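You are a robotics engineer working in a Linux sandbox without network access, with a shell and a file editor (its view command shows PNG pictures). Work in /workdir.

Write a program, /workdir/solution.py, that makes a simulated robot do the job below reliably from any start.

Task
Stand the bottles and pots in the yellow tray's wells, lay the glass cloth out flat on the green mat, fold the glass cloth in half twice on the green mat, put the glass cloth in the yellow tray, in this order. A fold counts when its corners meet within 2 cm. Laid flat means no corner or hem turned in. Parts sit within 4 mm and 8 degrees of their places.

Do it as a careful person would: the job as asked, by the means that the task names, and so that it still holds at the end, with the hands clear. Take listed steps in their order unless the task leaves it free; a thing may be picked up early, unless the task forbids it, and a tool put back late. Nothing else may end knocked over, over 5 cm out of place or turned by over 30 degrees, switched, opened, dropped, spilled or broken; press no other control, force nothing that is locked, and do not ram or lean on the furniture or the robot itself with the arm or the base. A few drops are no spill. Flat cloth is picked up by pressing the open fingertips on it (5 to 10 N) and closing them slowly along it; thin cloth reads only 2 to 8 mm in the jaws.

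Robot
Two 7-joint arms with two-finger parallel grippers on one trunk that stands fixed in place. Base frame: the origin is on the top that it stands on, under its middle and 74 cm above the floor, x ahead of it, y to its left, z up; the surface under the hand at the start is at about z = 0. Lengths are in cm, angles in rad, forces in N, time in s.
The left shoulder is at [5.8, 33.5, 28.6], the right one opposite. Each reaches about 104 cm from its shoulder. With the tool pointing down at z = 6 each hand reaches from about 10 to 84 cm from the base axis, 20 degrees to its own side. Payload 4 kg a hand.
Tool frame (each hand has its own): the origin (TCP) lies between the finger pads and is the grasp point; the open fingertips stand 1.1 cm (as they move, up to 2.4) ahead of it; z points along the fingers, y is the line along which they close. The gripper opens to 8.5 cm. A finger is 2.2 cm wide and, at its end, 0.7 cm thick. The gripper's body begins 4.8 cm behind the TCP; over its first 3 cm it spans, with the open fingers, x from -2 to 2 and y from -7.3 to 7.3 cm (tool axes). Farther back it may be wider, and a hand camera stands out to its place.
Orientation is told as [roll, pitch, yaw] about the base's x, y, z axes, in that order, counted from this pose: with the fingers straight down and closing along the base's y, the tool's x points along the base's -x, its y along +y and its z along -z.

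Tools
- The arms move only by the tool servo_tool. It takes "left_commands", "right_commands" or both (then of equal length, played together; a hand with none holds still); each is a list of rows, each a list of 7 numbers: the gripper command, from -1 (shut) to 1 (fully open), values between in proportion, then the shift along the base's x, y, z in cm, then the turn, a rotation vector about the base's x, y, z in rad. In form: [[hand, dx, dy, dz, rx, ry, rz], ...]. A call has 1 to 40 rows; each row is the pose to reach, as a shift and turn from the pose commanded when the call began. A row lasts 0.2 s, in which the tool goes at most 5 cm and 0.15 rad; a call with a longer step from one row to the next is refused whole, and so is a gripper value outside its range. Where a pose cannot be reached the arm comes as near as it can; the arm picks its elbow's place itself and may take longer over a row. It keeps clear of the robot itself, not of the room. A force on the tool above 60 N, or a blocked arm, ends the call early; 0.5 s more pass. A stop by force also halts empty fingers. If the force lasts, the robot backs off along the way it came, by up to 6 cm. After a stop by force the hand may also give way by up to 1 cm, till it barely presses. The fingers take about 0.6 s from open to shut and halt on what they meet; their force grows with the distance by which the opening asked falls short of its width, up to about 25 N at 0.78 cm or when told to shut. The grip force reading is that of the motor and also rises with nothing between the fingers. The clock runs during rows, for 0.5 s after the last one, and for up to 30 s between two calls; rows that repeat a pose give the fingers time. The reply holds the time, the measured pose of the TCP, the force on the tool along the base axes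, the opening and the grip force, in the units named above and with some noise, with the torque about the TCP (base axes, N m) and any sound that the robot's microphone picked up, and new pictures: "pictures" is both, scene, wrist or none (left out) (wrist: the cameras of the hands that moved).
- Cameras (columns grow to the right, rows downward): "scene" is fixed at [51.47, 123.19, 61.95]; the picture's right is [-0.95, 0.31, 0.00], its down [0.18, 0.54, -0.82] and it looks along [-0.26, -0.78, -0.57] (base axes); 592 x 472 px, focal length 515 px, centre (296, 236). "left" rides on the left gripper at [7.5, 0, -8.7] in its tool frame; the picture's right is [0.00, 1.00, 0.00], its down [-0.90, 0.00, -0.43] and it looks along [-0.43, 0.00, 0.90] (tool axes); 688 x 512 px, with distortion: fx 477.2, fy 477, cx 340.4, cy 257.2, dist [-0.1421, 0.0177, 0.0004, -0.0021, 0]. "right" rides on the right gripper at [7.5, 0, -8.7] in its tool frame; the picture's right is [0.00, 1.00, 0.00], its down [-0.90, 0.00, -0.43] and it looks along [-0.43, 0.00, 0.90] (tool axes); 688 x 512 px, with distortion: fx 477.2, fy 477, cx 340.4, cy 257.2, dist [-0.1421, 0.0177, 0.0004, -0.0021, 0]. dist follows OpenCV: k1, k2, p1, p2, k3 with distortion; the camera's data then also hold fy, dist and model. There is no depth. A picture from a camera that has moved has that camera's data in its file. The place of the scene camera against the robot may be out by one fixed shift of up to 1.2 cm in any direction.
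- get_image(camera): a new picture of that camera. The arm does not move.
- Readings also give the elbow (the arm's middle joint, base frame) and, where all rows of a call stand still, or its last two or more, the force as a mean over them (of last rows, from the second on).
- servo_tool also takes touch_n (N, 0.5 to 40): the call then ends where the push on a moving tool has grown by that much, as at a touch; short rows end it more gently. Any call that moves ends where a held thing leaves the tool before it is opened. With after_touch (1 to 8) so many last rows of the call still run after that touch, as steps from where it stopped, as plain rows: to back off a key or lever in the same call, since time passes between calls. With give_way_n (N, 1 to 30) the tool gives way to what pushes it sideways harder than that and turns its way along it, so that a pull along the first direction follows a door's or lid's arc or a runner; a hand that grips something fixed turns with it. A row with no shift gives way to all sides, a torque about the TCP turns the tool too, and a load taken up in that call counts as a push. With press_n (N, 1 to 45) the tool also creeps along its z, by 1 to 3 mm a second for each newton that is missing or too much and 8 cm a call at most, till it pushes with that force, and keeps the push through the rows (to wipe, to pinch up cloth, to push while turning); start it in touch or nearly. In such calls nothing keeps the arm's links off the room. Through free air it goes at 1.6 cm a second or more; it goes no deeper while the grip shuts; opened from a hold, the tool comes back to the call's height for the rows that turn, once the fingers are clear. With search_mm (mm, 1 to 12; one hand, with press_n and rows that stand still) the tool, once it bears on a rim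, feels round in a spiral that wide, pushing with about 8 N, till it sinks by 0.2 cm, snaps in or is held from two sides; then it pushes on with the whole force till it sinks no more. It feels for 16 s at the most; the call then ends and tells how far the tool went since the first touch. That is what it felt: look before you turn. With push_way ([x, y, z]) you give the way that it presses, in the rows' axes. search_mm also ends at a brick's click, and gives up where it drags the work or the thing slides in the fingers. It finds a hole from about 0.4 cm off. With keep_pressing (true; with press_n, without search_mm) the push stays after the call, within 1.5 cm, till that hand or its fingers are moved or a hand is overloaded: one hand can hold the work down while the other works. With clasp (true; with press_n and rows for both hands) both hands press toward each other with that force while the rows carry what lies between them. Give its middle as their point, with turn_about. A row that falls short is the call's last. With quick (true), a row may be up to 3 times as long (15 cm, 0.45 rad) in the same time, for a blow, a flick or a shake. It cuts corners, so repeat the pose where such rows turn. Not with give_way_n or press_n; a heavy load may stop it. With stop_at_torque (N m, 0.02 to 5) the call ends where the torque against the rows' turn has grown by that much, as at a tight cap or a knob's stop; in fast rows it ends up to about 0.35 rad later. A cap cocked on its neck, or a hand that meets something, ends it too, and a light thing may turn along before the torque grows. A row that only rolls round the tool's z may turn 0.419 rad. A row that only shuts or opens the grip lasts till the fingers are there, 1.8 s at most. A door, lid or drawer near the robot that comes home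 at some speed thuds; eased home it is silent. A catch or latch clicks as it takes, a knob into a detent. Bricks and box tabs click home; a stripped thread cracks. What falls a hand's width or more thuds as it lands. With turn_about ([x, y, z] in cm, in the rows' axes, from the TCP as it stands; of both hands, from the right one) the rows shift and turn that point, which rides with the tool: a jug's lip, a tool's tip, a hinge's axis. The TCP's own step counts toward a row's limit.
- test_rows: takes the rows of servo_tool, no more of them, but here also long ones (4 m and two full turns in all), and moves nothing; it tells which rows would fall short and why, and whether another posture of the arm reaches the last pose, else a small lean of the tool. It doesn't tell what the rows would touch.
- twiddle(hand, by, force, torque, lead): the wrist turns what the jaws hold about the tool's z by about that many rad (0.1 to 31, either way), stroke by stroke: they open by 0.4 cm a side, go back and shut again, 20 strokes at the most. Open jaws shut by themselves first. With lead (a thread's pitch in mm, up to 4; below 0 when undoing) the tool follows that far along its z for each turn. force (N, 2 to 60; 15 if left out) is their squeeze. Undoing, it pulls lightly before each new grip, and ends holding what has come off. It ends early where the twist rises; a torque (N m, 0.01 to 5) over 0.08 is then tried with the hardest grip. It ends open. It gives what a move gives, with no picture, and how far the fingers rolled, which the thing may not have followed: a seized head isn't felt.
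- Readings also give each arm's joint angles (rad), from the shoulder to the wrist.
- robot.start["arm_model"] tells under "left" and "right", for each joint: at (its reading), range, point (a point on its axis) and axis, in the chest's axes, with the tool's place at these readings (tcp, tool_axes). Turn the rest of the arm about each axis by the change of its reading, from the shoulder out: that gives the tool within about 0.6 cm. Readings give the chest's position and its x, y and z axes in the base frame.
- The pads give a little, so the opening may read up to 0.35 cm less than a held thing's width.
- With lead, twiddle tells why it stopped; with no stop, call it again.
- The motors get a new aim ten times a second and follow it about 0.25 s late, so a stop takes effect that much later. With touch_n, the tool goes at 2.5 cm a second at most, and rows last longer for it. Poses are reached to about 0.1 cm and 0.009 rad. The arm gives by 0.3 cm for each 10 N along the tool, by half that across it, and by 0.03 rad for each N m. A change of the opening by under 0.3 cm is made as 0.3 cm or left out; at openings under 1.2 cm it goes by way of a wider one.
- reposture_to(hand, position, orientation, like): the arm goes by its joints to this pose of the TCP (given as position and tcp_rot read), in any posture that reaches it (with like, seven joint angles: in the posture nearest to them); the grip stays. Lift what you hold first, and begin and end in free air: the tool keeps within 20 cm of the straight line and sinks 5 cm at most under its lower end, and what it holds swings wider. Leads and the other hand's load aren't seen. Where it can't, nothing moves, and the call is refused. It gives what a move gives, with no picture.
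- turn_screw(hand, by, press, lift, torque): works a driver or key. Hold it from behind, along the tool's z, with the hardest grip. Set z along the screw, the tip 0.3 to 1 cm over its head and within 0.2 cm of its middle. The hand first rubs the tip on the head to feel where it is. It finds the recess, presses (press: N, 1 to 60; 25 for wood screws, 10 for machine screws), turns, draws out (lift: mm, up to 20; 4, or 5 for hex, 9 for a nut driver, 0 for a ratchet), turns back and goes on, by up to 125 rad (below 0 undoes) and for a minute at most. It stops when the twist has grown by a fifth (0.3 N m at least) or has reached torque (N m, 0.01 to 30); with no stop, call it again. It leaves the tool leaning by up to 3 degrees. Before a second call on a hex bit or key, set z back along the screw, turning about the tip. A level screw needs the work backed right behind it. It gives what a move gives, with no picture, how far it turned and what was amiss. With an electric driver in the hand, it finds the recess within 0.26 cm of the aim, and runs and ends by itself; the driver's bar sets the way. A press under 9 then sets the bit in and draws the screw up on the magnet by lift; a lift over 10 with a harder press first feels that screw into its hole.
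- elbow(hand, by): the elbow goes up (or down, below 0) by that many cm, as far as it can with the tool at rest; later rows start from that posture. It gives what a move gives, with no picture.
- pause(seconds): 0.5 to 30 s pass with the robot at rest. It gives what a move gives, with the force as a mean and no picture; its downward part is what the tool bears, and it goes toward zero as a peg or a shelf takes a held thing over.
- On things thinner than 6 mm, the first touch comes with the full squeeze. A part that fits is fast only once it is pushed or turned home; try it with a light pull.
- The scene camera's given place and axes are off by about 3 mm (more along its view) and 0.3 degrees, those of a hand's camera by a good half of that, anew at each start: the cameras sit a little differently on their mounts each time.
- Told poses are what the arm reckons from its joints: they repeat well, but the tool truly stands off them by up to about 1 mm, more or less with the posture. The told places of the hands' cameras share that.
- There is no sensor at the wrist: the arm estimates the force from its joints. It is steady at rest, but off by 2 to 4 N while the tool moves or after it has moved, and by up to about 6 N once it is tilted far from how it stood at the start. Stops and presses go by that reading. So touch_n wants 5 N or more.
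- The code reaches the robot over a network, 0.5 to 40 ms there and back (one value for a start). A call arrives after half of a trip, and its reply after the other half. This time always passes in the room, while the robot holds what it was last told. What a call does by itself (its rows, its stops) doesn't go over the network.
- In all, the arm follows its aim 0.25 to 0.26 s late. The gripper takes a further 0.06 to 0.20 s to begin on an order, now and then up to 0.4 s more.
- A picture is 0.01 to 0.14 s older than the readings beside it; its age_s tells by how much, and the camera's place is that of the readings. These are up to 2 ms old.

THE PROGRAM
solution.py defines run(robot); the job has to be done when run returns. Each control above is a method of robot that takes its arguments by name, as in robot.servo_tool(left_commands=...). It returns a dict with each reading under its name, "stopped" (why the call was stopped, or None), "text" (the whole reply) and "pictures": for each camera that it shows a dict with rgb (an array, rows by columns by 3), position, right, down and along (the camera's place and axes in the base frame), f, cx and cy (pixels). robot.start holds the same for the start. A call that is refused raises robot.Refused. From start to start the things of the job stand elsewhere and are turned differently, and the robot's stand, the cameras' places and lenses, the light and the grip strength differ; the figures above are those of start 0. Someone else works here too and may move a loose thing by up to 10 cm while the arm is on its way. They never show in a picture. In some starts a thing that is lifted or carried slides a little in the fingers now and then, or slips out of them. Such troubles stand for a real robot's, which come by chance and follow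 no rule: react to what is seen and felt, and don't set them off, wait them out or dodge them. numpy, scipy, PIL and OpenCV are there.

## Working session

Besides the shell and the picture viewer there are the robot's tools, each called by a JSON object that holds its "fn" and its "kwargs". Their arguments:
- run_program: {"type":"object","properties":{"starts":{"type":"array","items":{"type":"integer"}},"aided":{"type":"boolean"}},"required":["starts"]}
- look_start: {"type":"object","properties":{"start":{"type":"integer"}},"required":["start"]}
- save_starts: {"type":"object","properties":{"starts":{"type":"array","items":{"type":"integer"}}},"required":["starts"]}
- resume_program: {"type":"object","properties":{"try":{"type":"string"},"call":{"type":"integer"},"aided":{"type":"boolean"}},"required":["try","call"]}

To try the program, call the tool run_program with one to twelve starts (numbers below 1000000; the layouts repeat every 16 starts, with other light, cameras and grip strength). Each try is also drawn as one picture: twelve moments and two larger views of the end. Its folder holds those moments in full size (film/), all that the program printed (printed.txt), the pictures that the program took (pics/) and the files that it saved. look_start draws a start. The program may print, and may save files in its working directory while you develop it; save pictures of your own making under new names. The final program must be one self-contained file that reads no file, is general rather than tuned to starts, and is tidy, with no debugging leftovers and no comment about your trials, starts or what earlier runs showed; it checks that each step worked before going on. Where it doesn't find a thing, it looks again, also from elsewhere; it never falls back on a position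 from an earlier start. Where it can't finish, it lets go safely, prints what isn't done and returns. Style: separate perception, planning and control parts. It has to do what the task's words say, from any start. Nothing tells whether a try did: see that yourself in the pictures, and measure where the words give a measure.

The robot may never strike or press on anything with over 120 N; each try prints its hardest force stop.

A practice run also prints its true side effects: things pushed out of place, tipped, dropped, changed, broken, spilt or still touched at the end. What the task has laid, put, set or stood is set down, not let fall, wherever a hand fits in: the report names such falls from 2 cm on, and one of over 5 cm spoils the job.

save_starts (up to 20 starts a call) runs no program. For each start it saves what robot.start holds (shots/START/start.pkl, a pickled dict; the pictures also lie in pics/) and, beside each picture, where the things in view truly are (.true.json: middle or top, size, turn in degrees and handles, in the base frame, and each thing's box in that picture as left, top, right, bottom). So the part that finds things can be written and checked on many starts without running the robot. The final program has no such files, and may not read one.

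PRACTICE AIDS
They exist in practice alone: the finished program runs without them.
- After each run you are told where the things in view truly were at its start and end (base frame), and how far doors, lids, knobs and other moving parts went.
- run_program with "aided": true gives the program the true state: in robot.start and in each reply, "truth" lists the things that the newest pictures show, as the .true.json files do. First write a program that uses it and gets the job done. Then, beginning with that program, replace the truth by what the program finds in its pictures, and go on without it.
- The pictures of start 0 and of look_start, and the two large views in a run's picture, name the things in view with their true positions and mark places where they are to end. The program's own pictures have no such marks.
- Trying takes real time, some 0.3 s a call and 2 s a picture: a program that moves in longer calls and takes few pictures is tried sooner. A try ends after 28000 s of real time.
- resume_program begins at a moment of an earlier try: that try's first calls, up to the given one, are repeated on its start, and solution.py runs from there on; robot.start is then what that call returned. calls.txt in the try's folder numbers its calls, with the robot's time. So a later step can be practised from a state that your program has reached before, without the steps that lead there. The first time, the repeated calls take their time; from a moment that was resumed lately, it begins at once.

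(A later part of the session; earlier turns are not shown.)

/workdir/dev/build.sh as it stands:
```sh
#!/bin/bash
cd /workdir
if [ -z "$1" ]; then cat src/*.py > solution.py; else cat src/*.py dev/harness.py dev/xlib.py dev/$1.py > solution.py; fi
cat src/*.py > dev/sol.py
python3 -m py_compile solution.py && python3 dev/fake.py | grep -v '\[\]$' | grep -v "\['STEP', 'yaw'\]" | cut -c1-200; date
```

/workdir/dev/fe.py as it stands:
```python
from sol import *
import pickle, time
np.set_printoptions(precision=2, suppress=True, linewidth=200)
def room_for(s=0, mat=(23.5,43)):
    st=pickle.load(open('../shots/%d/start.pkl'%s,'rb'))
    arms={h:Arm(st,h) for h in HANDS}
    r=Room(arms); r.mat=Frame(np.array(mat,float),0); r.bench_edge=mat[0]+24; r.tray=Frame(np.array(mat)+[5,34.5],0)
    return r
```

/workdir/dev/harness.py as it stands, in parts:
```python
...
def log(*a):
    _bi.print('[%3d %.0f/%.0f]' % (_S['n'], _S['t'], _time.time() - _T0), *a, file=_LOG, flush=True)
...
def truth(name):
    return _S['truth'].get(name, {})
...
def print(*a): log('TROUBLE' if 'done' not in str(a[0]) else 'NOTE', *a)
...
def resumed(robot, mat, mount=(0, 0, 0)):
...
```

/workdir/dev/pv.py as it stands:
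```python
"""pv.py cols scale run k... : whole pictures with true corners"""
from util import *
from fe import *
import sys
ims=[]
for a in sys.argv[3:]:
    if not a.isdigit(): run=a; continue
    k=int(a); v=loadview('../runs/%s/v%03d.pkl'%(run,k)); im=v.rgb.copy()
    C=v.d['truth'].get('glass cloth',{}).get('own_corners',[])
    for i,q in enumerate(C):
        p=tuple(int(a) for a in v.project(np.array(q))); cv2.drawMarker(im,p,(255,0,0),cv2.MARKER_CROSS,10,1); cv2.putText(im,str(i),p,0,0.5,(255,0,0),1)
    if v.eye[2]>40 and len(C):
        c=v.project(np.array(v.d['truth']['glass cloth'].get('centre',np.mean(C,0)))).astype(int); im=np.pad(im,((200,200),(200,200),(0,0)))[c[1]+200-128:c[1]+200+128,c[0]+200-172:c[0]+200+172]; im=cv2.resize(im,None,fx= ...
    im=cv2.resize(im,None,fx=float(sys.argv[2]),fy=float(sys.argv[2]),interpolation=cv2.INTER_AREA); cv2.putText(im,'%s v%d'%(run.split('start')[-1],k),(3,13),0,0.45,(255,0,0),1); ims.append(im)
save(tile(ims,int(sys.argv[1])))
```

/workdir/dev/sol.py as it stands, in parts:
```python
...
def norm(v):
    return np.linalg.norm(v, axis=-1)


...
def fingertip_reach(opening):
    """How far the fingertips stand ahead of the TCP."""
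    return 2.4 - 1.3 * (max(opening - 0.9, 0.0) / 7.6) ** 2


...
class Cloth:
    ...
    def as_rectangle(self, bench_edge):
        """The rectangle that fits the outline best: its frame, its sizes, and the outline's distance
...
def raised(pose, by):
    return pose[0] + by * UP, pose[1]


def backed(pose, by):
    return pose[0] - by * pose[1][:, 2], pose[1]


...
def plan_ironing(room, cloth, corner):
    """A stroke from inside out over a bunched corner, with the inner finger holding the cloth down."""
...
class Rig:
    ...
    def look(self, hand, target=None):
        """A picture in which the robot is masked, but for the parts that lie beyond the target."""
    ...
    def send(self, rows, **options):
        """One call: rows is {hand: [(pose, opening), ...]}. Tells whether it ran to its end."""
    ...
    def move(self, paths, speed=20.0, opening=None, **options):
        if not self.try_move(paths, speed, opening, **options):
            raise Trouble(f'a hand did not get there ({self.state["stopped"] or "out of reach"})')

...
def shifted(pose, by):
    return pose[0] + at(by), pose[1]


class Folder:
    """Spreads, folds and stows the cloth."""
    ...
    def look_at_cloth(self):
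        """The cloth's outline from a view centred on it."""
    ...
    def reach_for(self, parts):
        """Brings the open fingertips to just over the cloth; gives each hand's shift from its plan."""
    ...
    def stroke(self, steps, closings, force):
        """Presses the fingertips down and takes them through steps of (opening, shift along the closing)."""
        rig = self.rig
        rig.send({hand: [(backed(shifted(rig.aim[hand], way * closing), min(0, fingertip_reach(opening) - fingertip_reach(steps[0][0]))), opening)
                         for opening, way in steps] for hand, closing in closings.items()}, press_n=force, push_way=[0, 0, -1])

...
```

View /tmp/m.png

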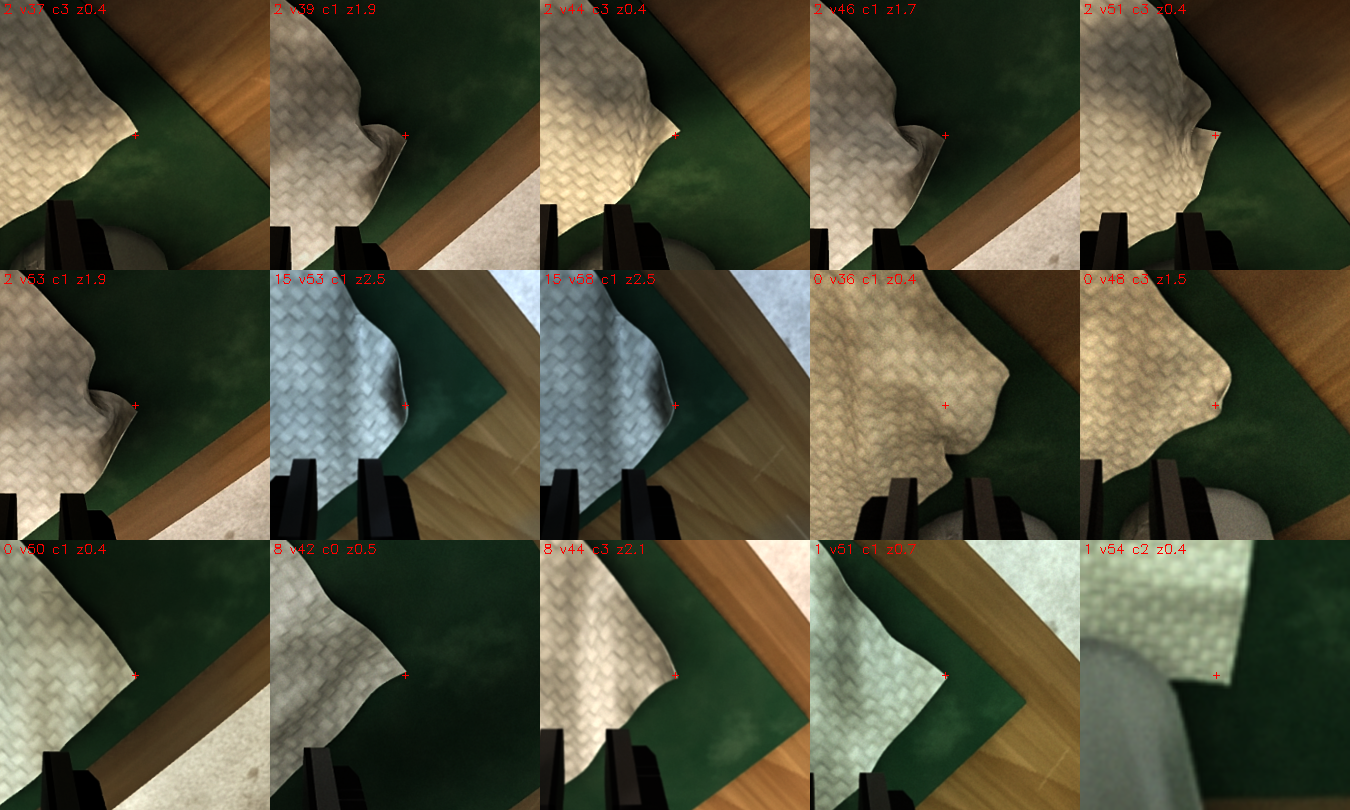

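```bash
cd /workdir/dev; cat x3.py; cat > x5.py <<'E'
def run(robot):
    try:
        scout = resumed(robot, (23.5, 38), (0.1, 0.13, -0.45)); f = Folder(scout); rig, room = f.rig, f.room
        cloth = f.look_at_cloth(); C = np.array(truth('glass cloth')['own_corners']); shape = cloth.as_rectangle(room.bench_edge)
        def state(tag, hand):
            rig.look(hand); c = np.array(truth('glass cloth')['own_corners'])
            log('SNAP', 'v%d' % _S['k'], tag, ' '.join('(%.1f,%.1f,%.1f)' % tuple(p) for p in c))
        for i, plan in ((0, (0, 6, 20)), (1, (-1, -1, 12))):
            corner = min(shape.corners, key=lambda c: norm(c - C[i, :2]))
            parts = plan_ironing(room, cloth, corner); (hand, part), = parts.items()
            f.reach_for(parts); start = rig.aim[hand]; cl = {hand: part.grip.closing}
            for T in plan:
                rig.move({hand: [raised(start, 3)]}, opening=1.3); rig.move({hand: [start]}, speed=6)
                if T < 0:
                    o = np.linspace(1.3, 8, 36)[[0, 0, *range(36), 35]]
                    f.stroke([(x, (1.3 - x) / 2) for x in o], cl, 10)
                else:
                    o = np.linspace(1.3, 5.5, 8)[[0, 0, *range(8), 7, 7]]
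                    rig.send({hand: [(backed(shifted(rig.aim[hand], (1.3 - x) / 2 * cl[hand]), fingertip_reach(x) - fingertip_reach(1.3)), x) for x in o]}, press_n=7, push_way=[0, 0, -1], keep_pressing=True)
                    state('on%d' % T, hand)
                    if T: rig.robot.pause(seconds=T)
                rig.move({hand: [raised(rig.aim[hand], 3)]}, speed=8); rig.move({hand: [raised(start, 5)]}, opening=8)
                state('c%d-T%d' % (i, T), hand)
    except Exception: log(_tb.format_exc())
E
cd ..; dev/build.sh x5
```

```text
def run(robot):
    global SNAPS
    try:
        scout = resumed(robot, (23.5, 38), (0.1, 0.13, -0.45)); folder = Folder(scout); rig = scout.rig
        folder.expected = np.array([29., 35]); cloth = folder.look_at_cloth()
        SNAPS = True
        folder.spread(cloth)
        do_cloth(folder, 4)
    except Exception:
        log(_tb.format_exc())
unused: ['do_cloth', 'scene']
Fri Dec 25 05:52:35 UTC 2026
```

{"fn": "resume_program", "kwargs": {"try": "014_start5", "call": 159, "aided": true}}

```text
start 5: the program ran to its end; ended at 423 s after 51 calls; force stops 0; side effects: none; picture: runs/028_start5/film.png
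truly, at the start (base frame, cm): resin bottle middle [16.9, 12.1, 4.1], turned 111.0 degrees; hardener bottle middle [8.8, 62.7, 3.3], turned -131.0 degrees; pigment pot middle [7.8, 10.8, 2.1], turned -74.0 degrees; gel coat pot middle [6.8, 78.8, 2.4], turned 139.0 degrees; glass cloth middle [30.2, 3.5, 1.7], its own corners [[26.4, 1.2, 2.8], [26.2, 9.3, 1.5], [26.7, 8.5, 1.8], [39.9, -8.0, 0.1]], 28% lying open; green mat top [23.5, 38.0, 0.3], turned -90.0 degrees; yellow tray top [32.1, 72.5, 0.4], turned -90.0 degrees; shackle pack middle [28.5, -20.0, 0.8], turned 5.0 degrees; yellow tray middle [28.5, 72.5, 1.2], turned 90.0 degrees; brown mailer right inner wall middle [32.0, -31.6, 0.2], turned to 0.0 degrees (shut 90.0, open 0.0)
truly, at the end (base frame, cm): resin bottle middle [17.6, 65.0, 4.5], turned -115.0 degrees; hardener bottle middle [17.7, 69.9, 3.7], turned -116.0 degrees; pigment pot middle [17.7, 74.4, 2.5], turned 24.0 degrees; gel coat pot middle [17.7, 80.1, 2.8], turned 124.0 degrees; glass cloth middle [28.9, 37.6, 0.4], its own corners [[14.9, 54.9, 1.0], [46.1, 51.4, 0.9], [43.0, 20.2, 0.4], [12.2, 24.2, 0.4]], 100% lying open; green mat top [23.5, 38.0, 0.3], turned -90.0 degrees; yellow tray top [32.1, 72.6, 0.4], turned -91.0 degrees; brown mailer right front ear middle [40.4, -39.6, 0.2], turned to -0.0 degrees (shut 90.0, open 0.0); brown mailer front wall middle [40.5, -51.0, 0.2], turned to 0.0 degrees (shut 90.0, open 0.0); brown mailer middle [32.0, -51.0, 0.2], turned 90.0 degrees; brown mailer right outer wall middle [32.0, -38.5, 0.2], turned to -0.0 degrees (shut 90.0, open 0.0); yellow tray middle [28.5, 72.7, 1.2], turned 89.0 degrees; brown mailer right wall top middle [32.0, -35.0, 0.2], turned to 0.0 degrees (shut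 90.0, open 0.0); brown mailer right inner wall middle [32.0, -31.6, 0.2], turned to 0.0 degrees (shut 90.0, open 0.0); brown mailer right back ear middle [23.6, -39.6, 0.2], turned to 0.0 degrees (shut 90.0, open 0.0); brown mailer back wall middle [23.4, -51.0, 0.2], turned to -0.0 degrees (shut 90.0, open 0.0)
truly, parts that move: brown mailer right inner wall turns from 90 (shut) to 0 (open) degrees: 0 at the start, 0 to 0 on the way, 0 at the end; brown mailer right wall top turns from 90 (shut) to 0 (open) degrees: 0 at the start, 0 to 0 on the way, 0 at the end; brown mailer right front ear turns from 90 (shut) to 0 (open) degrees: -0 at the start, -0 to -0 on the way, -0 at the end; brown mailer right outer wall turns from 90 (shut) to 0 (open) degrees: -0 at the start, -0 to -0 on the way, -0 at the end; brown mailer right back ear turns from 90 (shut) to 0 (open) degrees: 0 at the start, 0 to 0 on the way, 0 at the end; brown mailer front wall turns from 90 (shut) to 0 (open) degrees: 0 at the start, 0 to 0 on the way, 0 at the end; brown mailer right lid wing turns from 90 (shut) to 0 (open) degrees: 0 at the start, 0 to 0 on the way, 0 at the end; brown mailer back wall turns from 90 (shut) to 0 (open) degrees: -0 at the start, -0 to -0 on the way, -0 at the end
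```

```bash
cd /workdir/dev; grep -vE "look_closely" ../runs/028_start5/log.txt | sed 's/look_at_cloth () -> cloth//' | cut -c1-230
```

```text
[  0 313/0] BEGUN
[  6 327/14]  ('v2', 989, 1, '(F([29.03 35.38] -0.109), [31.57 31.46], 0.95, [ 1.12 -0.03  1.19  0.79])', (0.99, [[15.6, 51.3, 2.1], [45.2, 48.6, 2.2], [43.1, 17.8, 0.4], [12.7, 22.4, 0.4]]))
[ 15 340/33] SNAP v4 on0 (14.8,52.9,0.7) (44.9,48.9,2.3) (42.9,18.2,0.4) (12.4,22.6,0.4)
[ 18 343/37] SNAP v5 c0-T0 (14.9,52.8,1.1) (44.9,48.9,2.3) (42.9,18.2,0.4) (12.4,22.6,0.4)
[ 22 349/48] SNAP v6 on6 (14.8,52.9,0.8) (44.8,49.1,2.2) (42.9,18.2,0.4) (12.4,22.6,0.4)
[ 26 358/66] SNAP v7 c0-T6 (14.8,52.9,1.0) (44.8,49.1,2.2) (42.9,18.2,0.4) (12.4,22.6,0.4)
[ 30 363/77] SNAP v8 on20 (13.6,53.8,2.0) (44.0,50.1,2.3) (42.1,19.4,0.4) (11.5,23.6,0.4)
[ 34 386/120] SNAP v9 c0-T20 (13.8,53.9,1.6) (44.0,50.1,2.2) (42.1,19.4,0.4) (11.5,23.6,0.4)
[ 47 410/154] SNAP v11 c1-T-1 (14.4,54.6,1.1) (45.7,51.2,1.1) (42.7,19.9,0.4) (11.8,23.9,0.4)
[ 51 423/176]   . servo_tool stopped in row 2 (left hand): the held thing left the tool; the commanded pose is now the measu stopped in row 2 (left hand): the held thing left the tool; the commanded pose is now the measured one [4
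[ 51 423/176] Traceback (most recent call last):
  File "solution.py", line 2045, in run
    rig.move({hand: [raised(rig.aim[hand], 3)]}, speed=8); rig.move({hand: [raised(start, 5)]}, opening=8)
    ~~~~~~~~^^^^^^^^^^^^^^^^^^^^^^^^^^^^^^^^^^^^^^^^^^^^^
  File "solution.py", line 1316, in move
    raise Trouble(f'a hand did not get there ({self.state["stopped"] or "out of reach"})')
<run_path>.Trouble: a hand did not get there (stopped in row 2 (left hand): the held thing left the tool; the commanded pose is now the measured one)
```

```bash
cd /workdir/dev; cat > cs.py <<'E'
"""cs.py run from to: true corners at each look"""
import sys,re
for l in open('/workdir/runs/%s/log.txt'%sys.argv[1]):
    m=re.search(r"look_at_cloth.*'v(\d+)'.*?(\[\[.*\]\])",l)
    if m and int(sys.argv[2])<=int(m.group(1))<=int(sys.argv[3]): print(' v'+m.group(1),' '.join('(%.1f,%.1f,%.1f)'%tuple(p) for p in eval(m.group(2))))
E
python3 cs.py 027_start15 46 57; echo; python3 cs.py 027_start2 33 54; echo; python3 cs.py 027_start8 38 53; echo;  python3 cs.py 027_start0 51 59; echo; python3 cs.py 027_start6 47 52;  echo; python3 cs.py 027_start1 55 60; python3 pv.py 4 0.45 027_start8 45 48 50 53 027_start0 51 54 56 59 027_start6 50 52 027_start1 58 60
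```

```text
 v46 (35.1,15.1,0.1) (39.3,46.1,0.5) (22.2,50.9,0.5) (24.0,20.4,0.3)
 v49 (15.4,-3.2,0.1) (43.9,-0.7,0.2) (47.2,27.3,0.8) (16.3,27.3,0.4)
 v52 (12.4,24.1,0.4) (40.8,26.0,2.5) (43.2,55.2,0.8) (12.1,54.8,0.5)
 v54 (16.1,20.1,0.1) (46.0,20.8,1.8) (47.9,50.7,0.3) (16.6,51.0,0.6)
 v57 (11.9,21.9,0.5) (41.8,25.2,2.5) (42.6,54.5,0.9) (12.0,52.8,0.4)

 v33 (16.9,27.7,0.4) (45.2,27.2,1.6) (48.1,-3.2,0.0) (17.5,-3.3,0.1)
 v36 (13.3,54.2,0.7) (41.8,52.8,1.7) (42.9,22.0,0.4) (12.3,24.3,0.4)
 v38 (11.6,52.6,0.5) (40.6,51.0,1.9) (41.0,20.0,0.1) (10.7,22.2,0.4)
 v40 (15.6,56.4,0.6) (44.8,54.8,1.6) (45.0,23.6,0.3) (14.1,25.8,0.4)
 v43 (12.7,54.2,0.6) (41.1,54.7,1.6) (44.1,23.9,0.4) (13.9,24.4,0.4)
 v45 (11.8,53.0,0.7) (40.7,53.9,1.7) (43.4,22.9,0.4) (13.0,22.5,0.4)
 v47 (15.5,57.2,0.7) (44.5,57.7,1.6) (46.8,26.7,0.1) (16.0,26.6,0.4)
 v50 (12.3,53.1,0.4) (40.0,54.7,1.7) (44.2,24.0,0.4) (15.4,23.8,0.4)
 v52 (11.5,52.7,0.5) (40.0,54.3,1.9) (43.8,23.5,0.4) (12.9,22.1,0.5)
 v54 (15.9,57.9,0.5) (44.3,59.3,1.6) (48.0,28.6,0.1) (17.1,27.6,0.5)

 v38 (13.4,15.3,0.6) (43.7,17.0,1.1) (46.6,-13.6,0.1) (18.9,-8.9,0.1)
 v41 (12.6,19.4,0.5) (12.2,49.8,0.9) (43.3,50.3,0.4) (41.2,19.9,2.2)
 v43 (11.0,18.4,0.5) (12.1,49.7,0.9) (42.8,50.0,0.4) (41.3,19.8,2.1)
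 v45 (11.3,18.3,0.5) (12.1,49.6,0.9) (42.9,50.0,0.4) (42.3,19.0,2.0)
 v48 (25.8,18.0,0.4) (25.7,48.4,1.0) (25.7,49.4,0.4) (29.9,20.0,0.4)
 v50 (26.0,25.4,1.4) (29.5,30.0,0.4) (24.1,27.2,0.4) (29.1,26.6,0.5)
 v53 (23.0,60.6,1.8) (29.5,64.4,1.0) (22.4,60.7,1.0) (27.1,60.7,0.6)

 v51 (11.6,53.5,1.1) (42.7,52.7,0.4) (42.4,21.6,0.4) (12.2,22.5,1.4)
 v54 (25.6,54.7,1.2) (25.7,54.0,0.7) (26.5,22.7,0.4) (26.3,23.9,1.7)
 v56 (23.3,38.1,0.4) (24.7,37.1,0.4) (24.4,36.5,0.5) (25.6,36.8,1.9)
 v59 (29.3,70.1,0.5) (33.7,60.4,0.4) (34.2,60.8,0.4) (37.9,73.6,2.7)

 v47 (42.2,22.3,0.7) (11.1,23.5,0.5) (12.2,54.7,0.4) (43.3,53.5,0.6)
 v50 (26.5,22.8,0.4) (26.3,23.5,0.5) (25.4,54.4,0.5) (25.5,54.2,0.4)
 v52 (23.2,37.1,0.4) (24.2,37.3,0.9) (24.9,36.8,0.4) (26.0,35.9,0.4)

 v55 (41.1,55.7,0.9) (39.5,24.7,0.4) (8.3,26.5,0.4) (9.8,57.7,0.4)
 v58 (25.7,51.8,0.4) (26.7,20.5,0.4) (25.7,20.8,0.4) (25.3,51.9,0.4)
 v60 (25.8,30.1,0.7) (26.6,29.7,0.6) (25.8,29.8,0.8) (25.4,30.7,0.4)
```

View /tmp/m.png

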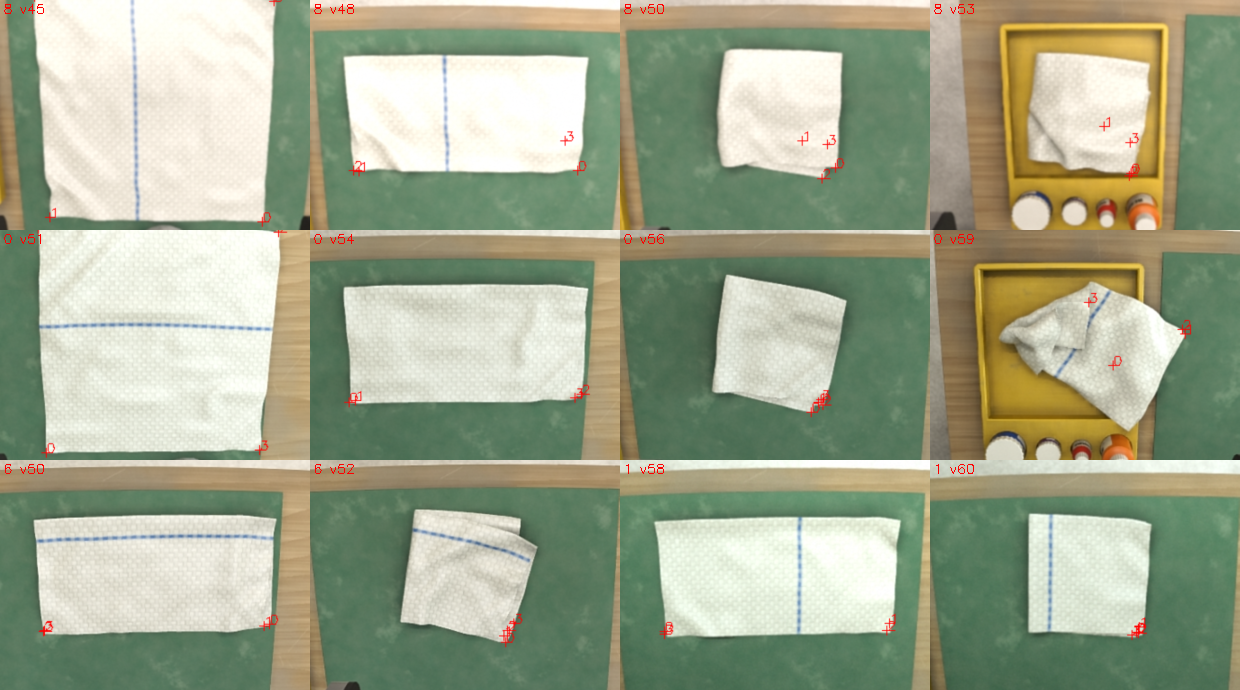

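```bash
cd /workdir; wc -l src/*; cat src/10_head* src/20_geometry*
```

```text
   71 src/10_head.py
  114 src/20_geometry.py
  319 src/30_perception.py
  107 src/35_cloth_perception.py
  308 src/40_planning.py
  306 src/50_cloth_planning.py
  154 src/60_control.py
  262 src/70_job_containers.py
  193 src/80_job_cloth.py
   32 src/90_run.py
 1866 total
"""Packs the hull repair kit.

The bottles and pots go into the yellow tray's wells; the glass cloth is spread on the green mat,
folded in half twice and laid in the tray.

Parts: the kit's measures, geometry, perception, planning, control, and the job that joins them.
Lengths are in cm, angles in rad, places in the robot's base frame. A pose is (position, axes).
"""
from collections import namedtuple
from dataclasses import dataclass
from itertools import product

import cv2
import numpy as np
from scipy.ndimage import gaussian_filter1d
from scipy.optimize import least_squares
from scipy.spatial.distance import cdist
from scipy.spatial.transform import Rotation

# ======================================================================================
# The kit and the hands
# ======================================================================================

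HANDS = ('left', 'right')
OPEN = 8.5
FINGER_HALF_WIDTH = 1.1
FINGER_END = 0.7
CAMERA_MOUNT = np.array([7.5, 0.0, -8.7])
CAMERA_PITCH = np.arctan2(0.43, 0.903)

MAT_SIDE = 41.6
MAT_TOP = 0.3
CLOTH_SIDE = 31.2

# The instruction board leans back behind the mat.
BOARD_WIDTH, BOARD_HEIGHT, BOARD_SLOPE = 42.0, 26.5, 0.94

# The tray's own x runs from its wells toward its recess.
TRAY_SIZE = np.array([28.8, 21.6])
TRAY_TOP = 2.4
TRAY_FLOOR = 0.4
RECESS_AT = np.array([3.6, 0.0])
RECESS_SIDE = 19.6


@dataclass(frozen=True)
class Container:
    name: str
    radius: float        # of the body
    shoulder: float      # height at which the body ends
    cap_radius: float
    height: float
    grip_height: float   # where the pads take it
    grip_width: float
    hue: tuple           # log(red / green) and log(blue / green) of the body, less those of white
    well_at: tuple       # in the tray's own frame
    well_radius: float


CONTAINERS = (
    Container('resin bottle', 2.1, 6.0, 1.3, 8.2, 4.4, 4.2, (0.74, -1.13), (-10.8, -7.9), 2.25),
    Container('hardener bottle', 1.3, 4.8, 0.9, 6.5, 3.6, 2.6, (1.38, -0.32), (-10.8, -3.0), 1.45),
    Container('pigment pot', 1.6, 3.1, 1.7, 4.1, 3.6, 3.4, (0.52, 0.8), (-10.8, 1.5), 1.75),
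    Container('gel coat pot', 2.5, 3.6, 2.6, 4.7, 3.9, 5.2, (-0.45, 0.68), (-10.8, 7.3), 2.65),
)


class Trouble(Exception):
    """A step did not work out; the caller looks again and tries anew."""


# ======================================================================================
# Geometry
# ======================================================================================

X, Y, UP = np.eye(3)
FINGERS_DOWN = np.diag([-1.0, 1.0, -1.0])


def norm(v):
    return np.linalg.norm(v, axis=-1)


def unit(v):
    v = np.asarray(v, float)
    return v / (np.linalg.norm(v) + 1e-12)


def wrap(angle):
    return (angle + np.pi) % (2 * np.pi) - np.pi


def heading(v):
    return np.arctan2(v[1], v[0])


def direction(angle):
    return np.array([np.cos(angle), np.sin(angle)])


def left_of(v):
    return np.array([-v[1], v[0]])


def cross2(a, b):
    return a[..., 0] * b[..., 1] - a[..., 1] * b[..., 0]


def at(xy, z=0.0):
    return np.array([xy[0], xy[1], z], float)


def turn(axis, angle):
    return Rotation.from_rotvec(unit(axis) * angle).as_matrix()


def turn_between(start, end):
    return Rotation.from_matrix(end @ start.T).as_rotvec()


def nearest_rotation(matrix):
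    u, _, vt = np.linalg.svd(matrix)
    return u @ vt


def hand_axes(yaw, lean=0.0):
    """Fingers down, closing across the heading yaw. The camera is on the side opposite to that
    heading; a positive lean swings the fingertips toward the camera's side."""
    return turn(UP, yaw) @ turn(Y, lean) @ FINGERS_DOWN


def fingertip_reach(opening):
    """How far the fingertips stand ahead of the TCP."""
    return 2.4 - 1.3 * (max(opening - 0.9, 0.0) / 7.6) ** 2


def camera_over(xy, height, yaw, slant):
    """The tool's pose from which its camera sees xy in mid picture, slant away from the vertical."""
    axes = hand_axes(yaw, CAMERA_PITCH - slant)
    eye = at(xy - direction(yaw) * height * np.tan(slant), height)
    return eye - axes @ CAMERA_MOUNT, axes


@dataclass
class Frame:
    """A place and a heading on the bench."""
    origin: np.ndarray
    yaw: float

    @property
    def axes(self):
        return np.array([direction(self.yaw), left_of(direction(self.yaw))])

    def to_base(self, local):
        return self.origin + np.asarray(local, float) @ self.axes

    def to_local(self, xy):
        return (np.asarray(xy, float)[..., :2] - self.origin) @ self.axes.T


def box_distance(local, half):
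    """Signed distance from a box with the given half sizes."""
    d = np.abs(local) - half
    return norm(np.maximum(d, 0)) + np.minimum(d.max(-1), 0)


def segment_distance(points, a, b):
    a, b = np.asarray(a, float), np.asarray(b, float)
    t = np.clip((points - a) @ (b - a) / ((b - a) @ (b - a) + 1e-12), 0, 1)
    return norm(points - a - t[..., None] * (b - a))


def fit_line(points):
    """A point on the best line, its direction from first to last point, and the worst misfit."""
    centre = points.mean(0)
    along = np.linalg.svd(points - centre, full_matrices=False)[2][0]
    if along @ (points[-1] - points[0]) < 0:
        along = -along
    return centre, along, np.abs(cross2(points - centre, along)).max()


def lines_meet(p, d, q, e):
    return p + d * cross2(q - p, e) / (cross2(d, e) + 1e-9)
```

```bash
cd /workdir; cat src/50_cloth_planning*
```

```text
# ======================================================================================
# Planning: the cloth
# ======================================================================================

RELEASE_OPENING = 2.4
MARGIN = 1.1
STOW = ('along', 5.0, 1.2)
DRAG = 9.0        # how far a hanging hem is trailed before the cloth is laid, so that it cannot tuck under
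SMOOTHING = 2.0   # how far the open fingers stroke outward over a pinched edge
IRONING = 8.0     # how far the fingers open when they stroke over a corner
LEANS = (0.0, -0.25, 0.25, -0.45, 0.45, -0.6, 0.6)

# A place on the cloth's outline, and the direction into the cloth there.
Edge = namedtuple('Edge', 'xy inward is_tip')
# A pinch: the middle of the open jaws, the direction along which they close, their opening, and how
# far the hand goes that way meanwhile. The edge is the one that the pinch is measured from, if any.
Grip = namedtuple('Grip', 'xy closing opening slide edge')
# The way of a frame that rides with the held cloth, as rows of x, y, z and turn. The frame heads to
# the side on which the cloth lies when it is let go.
Course = namedtuple('Course', 'source steps')
# One hand's part in a move: its pinch, how it holds for it, and the poses that follow.
Part = namedtuple('Part', 'grip hold poses')


def edge_grips(edge, opening=4.2, margin=None, slews=(0.0, 0.35, -0.35, 0.75, -0.75)):
    """Pinches that gather the edge against an inner finger that stays where it is, the best first."""
    margin = margin or MARGIN
    closings = [direction(heading(edge.inward) + slew) for slew in slews]
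    return [Grip(edge.xy + margin * edge.inward + opening / 2 * closing, closing, opening, opening / 2, edge) for closing in closings]


def root_of(grip):
    return grip.xy + grip.slide * grip.closing


def pose_over(spot, axes, opening, floor):
    """The tool's pose with its fingertips at the spot, or so much higher that they clear the floor."""
    overhang = FINGER_HALF_WIDTH * abs(axes[2, 0]) + (opening / 2 + FINGER_END) * abs(axes[2, 1])
    return at(spot, max(spot[2], floor + overhang)) - fingertip_reach(opening) * axes[:, 2], axes


def pinching_pose(room, grip, hold):
    return pose_over(at(grip.xy), hand_axes(hold.yaw, hold.lean), grip.opening, room.surface(grip.xy))


def can_press(room, hand, grip, hold):
    pose = pinching_pose(room, grip, hold)
    approach = between(at_safe_height(backed(pose, 8)), backed(pose, 8), 6.0) + [backed(pose, 4), pose]
    return room.arms[hand].posture(raised(pose, -0.7)) is not None and room.can_follow(hand, approach) \
        and min(room.hand_clearance(backed(pose, by), grip.opening) for by in (0, 8)) > 0.2


def pinch_holds(room, hand, grips):
    """The workable pinches, each with its cost and the most upright hold for it."""
    for rank, grip in enumerate(grips):
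        for yaw in heading(grip.closing) + np.array([1, -1]) * np.pi / 2:
            if abs(wrist_twist(room.arms[hand], grip.xy, yaw)) < 2.85:
                lean = next((lean for lean in LEANS if can_press(room, hand, grip, Hold(yaw, lean))), None)
                if lean is not None:
                    yield 2 * abs(lean) + 0.3 * rank, grip, Hold(yaw, lean)


def make_course(source, keys):
    keys = np.array(keys, float)
    legs = [np.linspace(a, b, 2 + int(max(norm(b[:3] - a[:3]) / 4, abs(b[3] - a[3]) / 0.2)))[1:] for a, b in zip(keys, keys[1:])]
    return Course(source, np.vstack([keys[:1]] + legs))


def fingertip_track(course, grip):
    """Where the shut fingertips go (x, y, z) for the pinched cloth to follow a course."""
    held = course.source.to_local(root_of(grip))
    return np.array([at(Frame(step[:2], course.source.yaw + step[3]).to_base(held), step[2]) for step in course.steps])


def suited_tilt(arm, spot):
    """The tilt of the fingers, as a level vector, with which an arm best reaches a spot."""
    reach = spot[:2] - arm.base
    return unit(reach) * np.clip((np.hypot(norm(reach), spot[2] + 4) - 42) / 55, -0.6, 0.6)


def final_tilts(room, hand, grip, hold, course):
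    """The tilts that a hand may end with, and their costs. An edge is let go with both fingertips on
    the bench; a crease from fingers that point at the cloth, so that it lies down flat."""
    end, turned = fingertip_track(course, grip)[-1], course.steps[-1, 3]
    if grip.edge is None:
        body = direction(course.source.yaw + turned)
        return [(0.5 - parting + 0.5 * abs(aside), parting * body + aside * left_of(body))
                for parting in (0.5, 0.3, 0.1) for aside in (0.0, 0.3, -0.3)]
    closing = direction(heading(grip.closing) + turned)
    smoothed = grip._replace(xy=end[:2] - (grip.slide + SMOOTHING * (end[2] < 1)) * closing)
    lean = next((lean for lean in LEANS if can_press(room, hand, smoothed, Hold(hold.yaw + turned, lean))), None)
    return [] if lean is None else [(abs(lean), -lean * direction(hold.yaw + turned))]


def carrying_poses(arm, grip, hold, course, final_tilt):
    """Poses along a course. The hand turns with the cloth, and tilts the way that suits its reach."""
    gone = np.r_[0, np.cumsum(norm(np.diff(course.steps[:, :3], axis=0)))]
    poses = []
    for spot, turned, way in zip(fingertip_track(course, grip), course.steps[:, 3], gone):
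        tilt = -hold.lean * direction(hold.yaw + turned)
        tilt += (suited_tilt(arm, spot) - tilt) * min(1.0, way / 15)
        tilt += (final_tilt - tilt) * max(0.0, 1 - (gone[-1] - way) / 13)
        axes = turn(at(-left_of(tilt)), norm(tilt)) @ hand_axes(hold.yaw + turned)
        poses.append(pose_over(spot, axes, 0.0 if grip.edge else RELEASE_OPENING, course.steps[-1, 2]))
    return poses[1:]


def hand_ways(room, hand, grips, course):
    """A hand's first few workable parts along a course, each with its cost and its postures."""
    arm, found = room.arms[hand], []
    for cost, grip, hold in pinch_holds(room, hand, grips):
        start = arm.posture(pinching_pose(room, grip, hold))
        for extra, tilt in final_tilts(room, hand, grip, hold, course) if start is not None else ():
            poses = carrying_poses(arm, grip, hold, course, tilt)
            postures = room.postures_along(hand, poses + [backed(poses[-1], 5)], start)
            if postures and all(room.hand_clearance(pose, RELEASE_OPENING) > 0.2 for pose in poses[::-2]):
                found.append((cost + extra, Part(grip, hold, poses), [start] + postures))
                break
        if len(found) == 4:
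            break
    return found


def plan_parts(room, grips, course):
    """The cheapest parts for the hands that keep the arms apart: {hand: part} or None."""
    ways = []
    for hand in grips:
        ways.append(hand_ways(room, hand, grips[hand], course))
        if not ways[-1]:
            return None
    for choice in sorted(product(*ways), key=lambda choice: sum(way[0] for way in choice)):
        if len(choice) == 1 or all(room.arms_apart(dict(zip(grips, postures)), 4.0) > 0.5
                                   for postures in list(zip(*(way[2] for way in choice)))[::2]):
            return {hand: way[1] for hand, way in zip(grips, choice)}
    return None


# A way to take the cloth up: the possible pinches for one hand or two, a frame that heads from
# there into the cloth, and the length that will hang from the fingers.
Pickup = namedtuple('Pickup', 'name grips source drop')


def lay_course(room, pickup, goal, rim):
    """Lifts the cloth till it hangs free, trails its lowest hem, over a rim if there is one, and
    draws it down so that the pickup's frame ends at the goal."""
    source, drop = pickup.source, pickup.drop
    swing, ahead = wrap(goal.yaw - source.yaw), direction(goal.yaw)
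    peeled, hung = source.origin + 0.3 * drop * unit(room.cloth.centre - source.origin), goal.origin + (drop + DRAG) * ahead
    high = drop + rim + 3
    if pickup.grips[0][0].edge:
        lift = [(*peeled, 0.7 * drop, 0.1 * swing), (*(0.7 * peeled + 0.3 * hung), high, 0.3 * swing)]
        landing = [(3, 3.5), (0, 2.4), (SMOOTHING - 0.5, MAT_TOP + 0.4)] if not rim else [(3, 4.5), (0, 3), (0, TRAY_FLOOR + 1.0)]
    else:
        lift, landing = [(*source.origin, high, 0)], [(3, 3), (0, MAT_TOP + 0.6)]
    descent = [(drop + DRAG, high), (drop + DRAG - 1, high - 1.5), (drop, drop - 1.5), (drop - 4, drop - 4.5)] + landing
    return make_course(source, [(*source.origin, 0, 0), (*source.origin, 3, 0)] + lift
                       + [(*(goal.origin + way * ahead), z, swing) for way, z in descent])


def plan_lay(room, pickup, goals, rim=0.0):
    """The easiest way to lay the cloth at one of the goals: ({hand: part}, goal) or None."""
    options = []
    for hands, (rank, goal) in product((HANDS, HANDS[::-1]), enumerate(goals)):
        course = lay_course(room, pickup, goal, rim)
        tracks = {hand: fingertip_track(course, grips[0]) for hand, grips in zip(hands, pickup.grips)}
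        reach = np.array([norm(track[:, :2] - room.arms[hand].base) for hand, track in tracks.items()])
        crossed = len(tracks) == 2 and (tracks['left'] - tracks['right'])[:, 1].min() < -8
        if reach.max() < 83 and np.all(reach > 12 + 0.3 * course.steps[:, 2]) and not crossed:
            options.append((abs(course.steps[-1, 3]) + np.abs(reach - 45).max() / 15 + 0.3 * rank, hands, course, goal))
    for _, hands, course, goal in sorted(options, key=lambda option: option[0])[:6]:
        parts = plan_parts(room, dict(zip(hands, pickup.grips)), course)
        if parts:
            return parts, goal
    return None


# --- Spreading -------------------------------------------------------------------------

def flat_places(room):
    """Places for the middle of the cloth's back hem on the mat, clear of the left arm's column."""
    base, play = room.arms['left'].base, (MAT_SIDE - CLOTH_SIDE) / 2 - 0.5
    x = np.clip(room.mat.origin[0] + MAT_SIDE / 2 - CLOTH_SIDE - 0.5, base[0] + 5.5, base[0] + 8.5)
    y = np.clip((base[1] + room.mat.origin[1]) / 2 + 1, room.mat.origin[1] - play, room.mat.origin[1] + play)
    return [Frame(np.array([x + ahead, y + aside]), 0.0) for ahead, aside in ((0, 0), (0, -1.5), (0, 1.5), (1.5, 0), (1.5, -2), (1.5, 2))]


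def work_places(room, length, width):
    """Where a cloth of that size can be drawn out on the free bench, within reach of both hands."""
    x, y = room.bench_edge - 17, room.mat.origin[1]
    places = [Frame(np.array([x, y + aside]), np.pi / 2) for aside in (-46, -38)] \
        + [Frame(np.array([x, y + aside + length]), -np.pi / 2) for aside in (-40, -32)]
    if length < CLOTH_SIDE + 4:
        y += max(width, CLOTH_SIDE) / 2 - 47
        places = [Frame(np.array([max(x + 12 - length, 12), y]), 0.0), Frame(np.array([x + 15, y]), np.pi)] + places
    return places


def tip_edge(tip):
    return Edge(tip.xy, tip.inward, True)


def hem_pickups(cloth):
    """Two places on one straight hem that begins at a corner, the widest pair first."""
    found = []
    for tip in cloth.corners:
        for along, length in tip.hems:
            inward = left_of(along) * np.sign(left_of(along) @ tip.inward)
            far = [other for other in cloth.tips if abs(norm(other.xy - tip.xy) - CLOTH_SIDE + 0.5) < 2.0
                   and unit(other.xy - tip.xy) @ along > 0.97 and abs(other.angle - np.pi / 2) < 0.45]
            if far and length > 8:
                second, worth = tip_edge(far[0]), CLOTH_SIDE + 3 * far[0].square + 0.05 * length
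            elif length > 13:
                worth = min(length, CLOTH_SIDE) - 2
                second = Edge(cloth.nearest(tip.xy + worth * along), unit(inward - 0.6 * along), False)
            else:
                continue
            along = unit(second.xy - tip.xy)
            source = Frame(tip.xy + CLOTH_SIDE / 2 * along, heading(left_of(along) * np.sign(left_of(along) @ inward)))
            drop = np.hypot(CLOTH_SIDE, CLOTH_SIDE - min(worth, CLOTH_SIDE)) - 2.5
            grips = edge_grips(tip_edge(tip)), edge_grips(second)
            found.append((worth, Pickup('hem' if worth > 22 else 'part of a hem', grips, source, drop)))
    return [pickup for _, pickup in sorted(found, key=lambda item: -item[0])]


def far_pickups(cloth):
    """The two ends of a cloth that is drawn out long, one of them taken a little to the side so
    that the corners which hang between them do not come to cover each other."""
    found = []
    for near, far in product(cloth.tips, repeat=2):
        if norm(far.xy - near.xy) > 0.85 * CLOTH_SIDE:
            for along, length in far.hems:
                inward = left_of(along) * np.sign(left_of(along) @ far.inward)
                second = Edge(cloth.nearest(far.xy + np.clip(length - 1.5, 3, 7) * along), inward, False)
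                across = left_of(unit(second.xy - near.xy))
                source = Frame((near.xy + second.xy) / 2, heading(across * np.sign(across @ inward)))
                worth = norm(far.xy - near.xy) + 3 * near.square + min(length, 9)
                found.append((worth, Pickup('ends', (edge_grips(tip_edge(near)), edge_grips(second)), source, 0.85 * CLOTH_SIDE)))
    return [pickup for _, pickup in sorted(found, key=lambda item: -item[0])]


def tip_pickups(cloth):
    """Single tips, the likeliest corners first."""
    tips = sorted(cloth.tips, key=lambda tip: abs(tip.angle - 1.5) - 2 * tip.square - 0.1 * norm(tip.xy - cloth.centre))
    return [Pickup('tip', (edge_grips(tip_edge(tip)),), Frame(tip.xy, heading(tip.inward)), np.sqrt(2) * CLOTH_SIDE - 4)
            for tip in tips]


def plan_spreading(room, pickups):
    """A lay from the first pickup that allows one; a whole hem goes on the mat if it can."""
    options = [(pickup, flat_places(room)) for pickup in pickups if pickup.name == pickups[0].name == 'hem']
    options += [(pickup, work_places(room, pickup.drop, norm(pickup.grips[0][0].xy - pickup.grips[-1][0].xy))) for pickup in pickups]
    return next(filter(None, (plan_lay(room, pickup, goals) for pickup, goals in options)), None)


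def plan_ironing(room, cloth, corner):
    """A stroke from inside out over a bunched corner, with the inner finger holding the cloth down."""
    inward = unit(cloth.centre - corner)
    edge = Edge(cloth.nearest(corner), inward, False)
    grips = [Grip(corner + 6.0 * inward, direction(heading(inward) + slew), 1.3, 0.0, edge) for slew in (0.0, 0.3, -0.3)]
    options = [(*option, hand) for hand in HANDS for option in pinch_holds(room, hand, grips)]
    for _, grip, hold, hand in sorted(options, key=lambda option: option[0]):
        if can_press(room, hand, grip._replace(xy=grip.xy - (IRONING - grip.opening) / 2 * grip.closing, opening=IRONING), hold):
            return {hand: Part(grip, hold, [])}
    return None


# --- Folding and stowing -----------------------------------------------------------------

def crease_pickup(middle, across, opening, offsets):
    """Pinches on the line that halves the cloth. Lifted there, its halves hang side by side."""
    grips = [[Grip(middle + offset * left_of(across), across, opening, 0.0, None)] for offset in offsets]
    return Pickup('crease', grips, Frame(middle, heading(across)), (CLOTH_SIDE - opening) / 2)


def plan_first_fold(room, shape):
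    """Both hands lift the line across the cloth's middle, and draw it down toward the mat's front."""
    pickup = crease_pickup(shape.frame.origin, -shape.frame.axes[0], 4.0, np.array([-1, 1]) * (CLOTH_SIDE / 2 - 2.2))
    x, y = min(room.mat.origin[0] + MAT_SIDE / 2 - 1.5, room.arms['left'].base[0] + 35.5), flat_places(room)[0].origin[1]
    return plan_lay(room, pickup, [Frame(np.array([x - 2 - back, y]), np.pi) for back in (0, 2, 4)])


def plan_second_fold(room, shape, crease):
    """One hand lifts the strip's middle in a tall ridge, nearer to its open side than to its crease."""
    along = shape.frame.axes[np.argmax(shape.size)]
    for across in sorted((along, -along), key=lambda across: across[1]):
        pickup = crease_pickup(shape.frame.origin, across, 8.0, [-1.9 * np.sign(left_of(across) @ crease)])
        x = min(room.mat.origin[0] + MAT_SIDE / 2 - 9.5, room.arms['left'].base[0] + 28)
        side = np.sign(across[1])
        plan = plan_lay(room, pickup, [Frame(np.array([x, room.mat.origin[1] - side * way]), side * np.pi / 2) for way in (5, 8)])
        if plan:
            return plan
    return None


def plan_stow(room, shape, crease):
    """Hangs the folded cloth from its last crease, and draws it down in the tray's recess."""
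    inward = min([*shape.frame.axes, *-shape.frame.axes], key=lambda side: side @ crease)
    half = np.abs(shape.frame.axes @ inward) @ shape.size / 2
    edge = Edge(shape.frame.origin - half * inward, inward, False)
    if STOW[0] == 'along':
        grips, drop = [Grip(edge.xy + STOW[2] * inward, left_of(inward), STOW[1], 0.0, edge)], 2 * half - 1
    else:
        grips, drop = edge_grips(edge, STOW[1], STOW[2], [0.0]), 2 * half - STOW[1] - STOW[2]
    pickup = Pickup('packet', (grips,), Frame(edge.xy, heading(inward)), drop)
    yaws = room.tray.yaw + np.array([-1, 1, 0]) * np.pi / 2
    return plan_lay(room, pickup, [Frame(room.tray.to_base(RECESS_AT) - half * direction(yaw), yaw) for yaw in yaws], TRAY_TOP)
```

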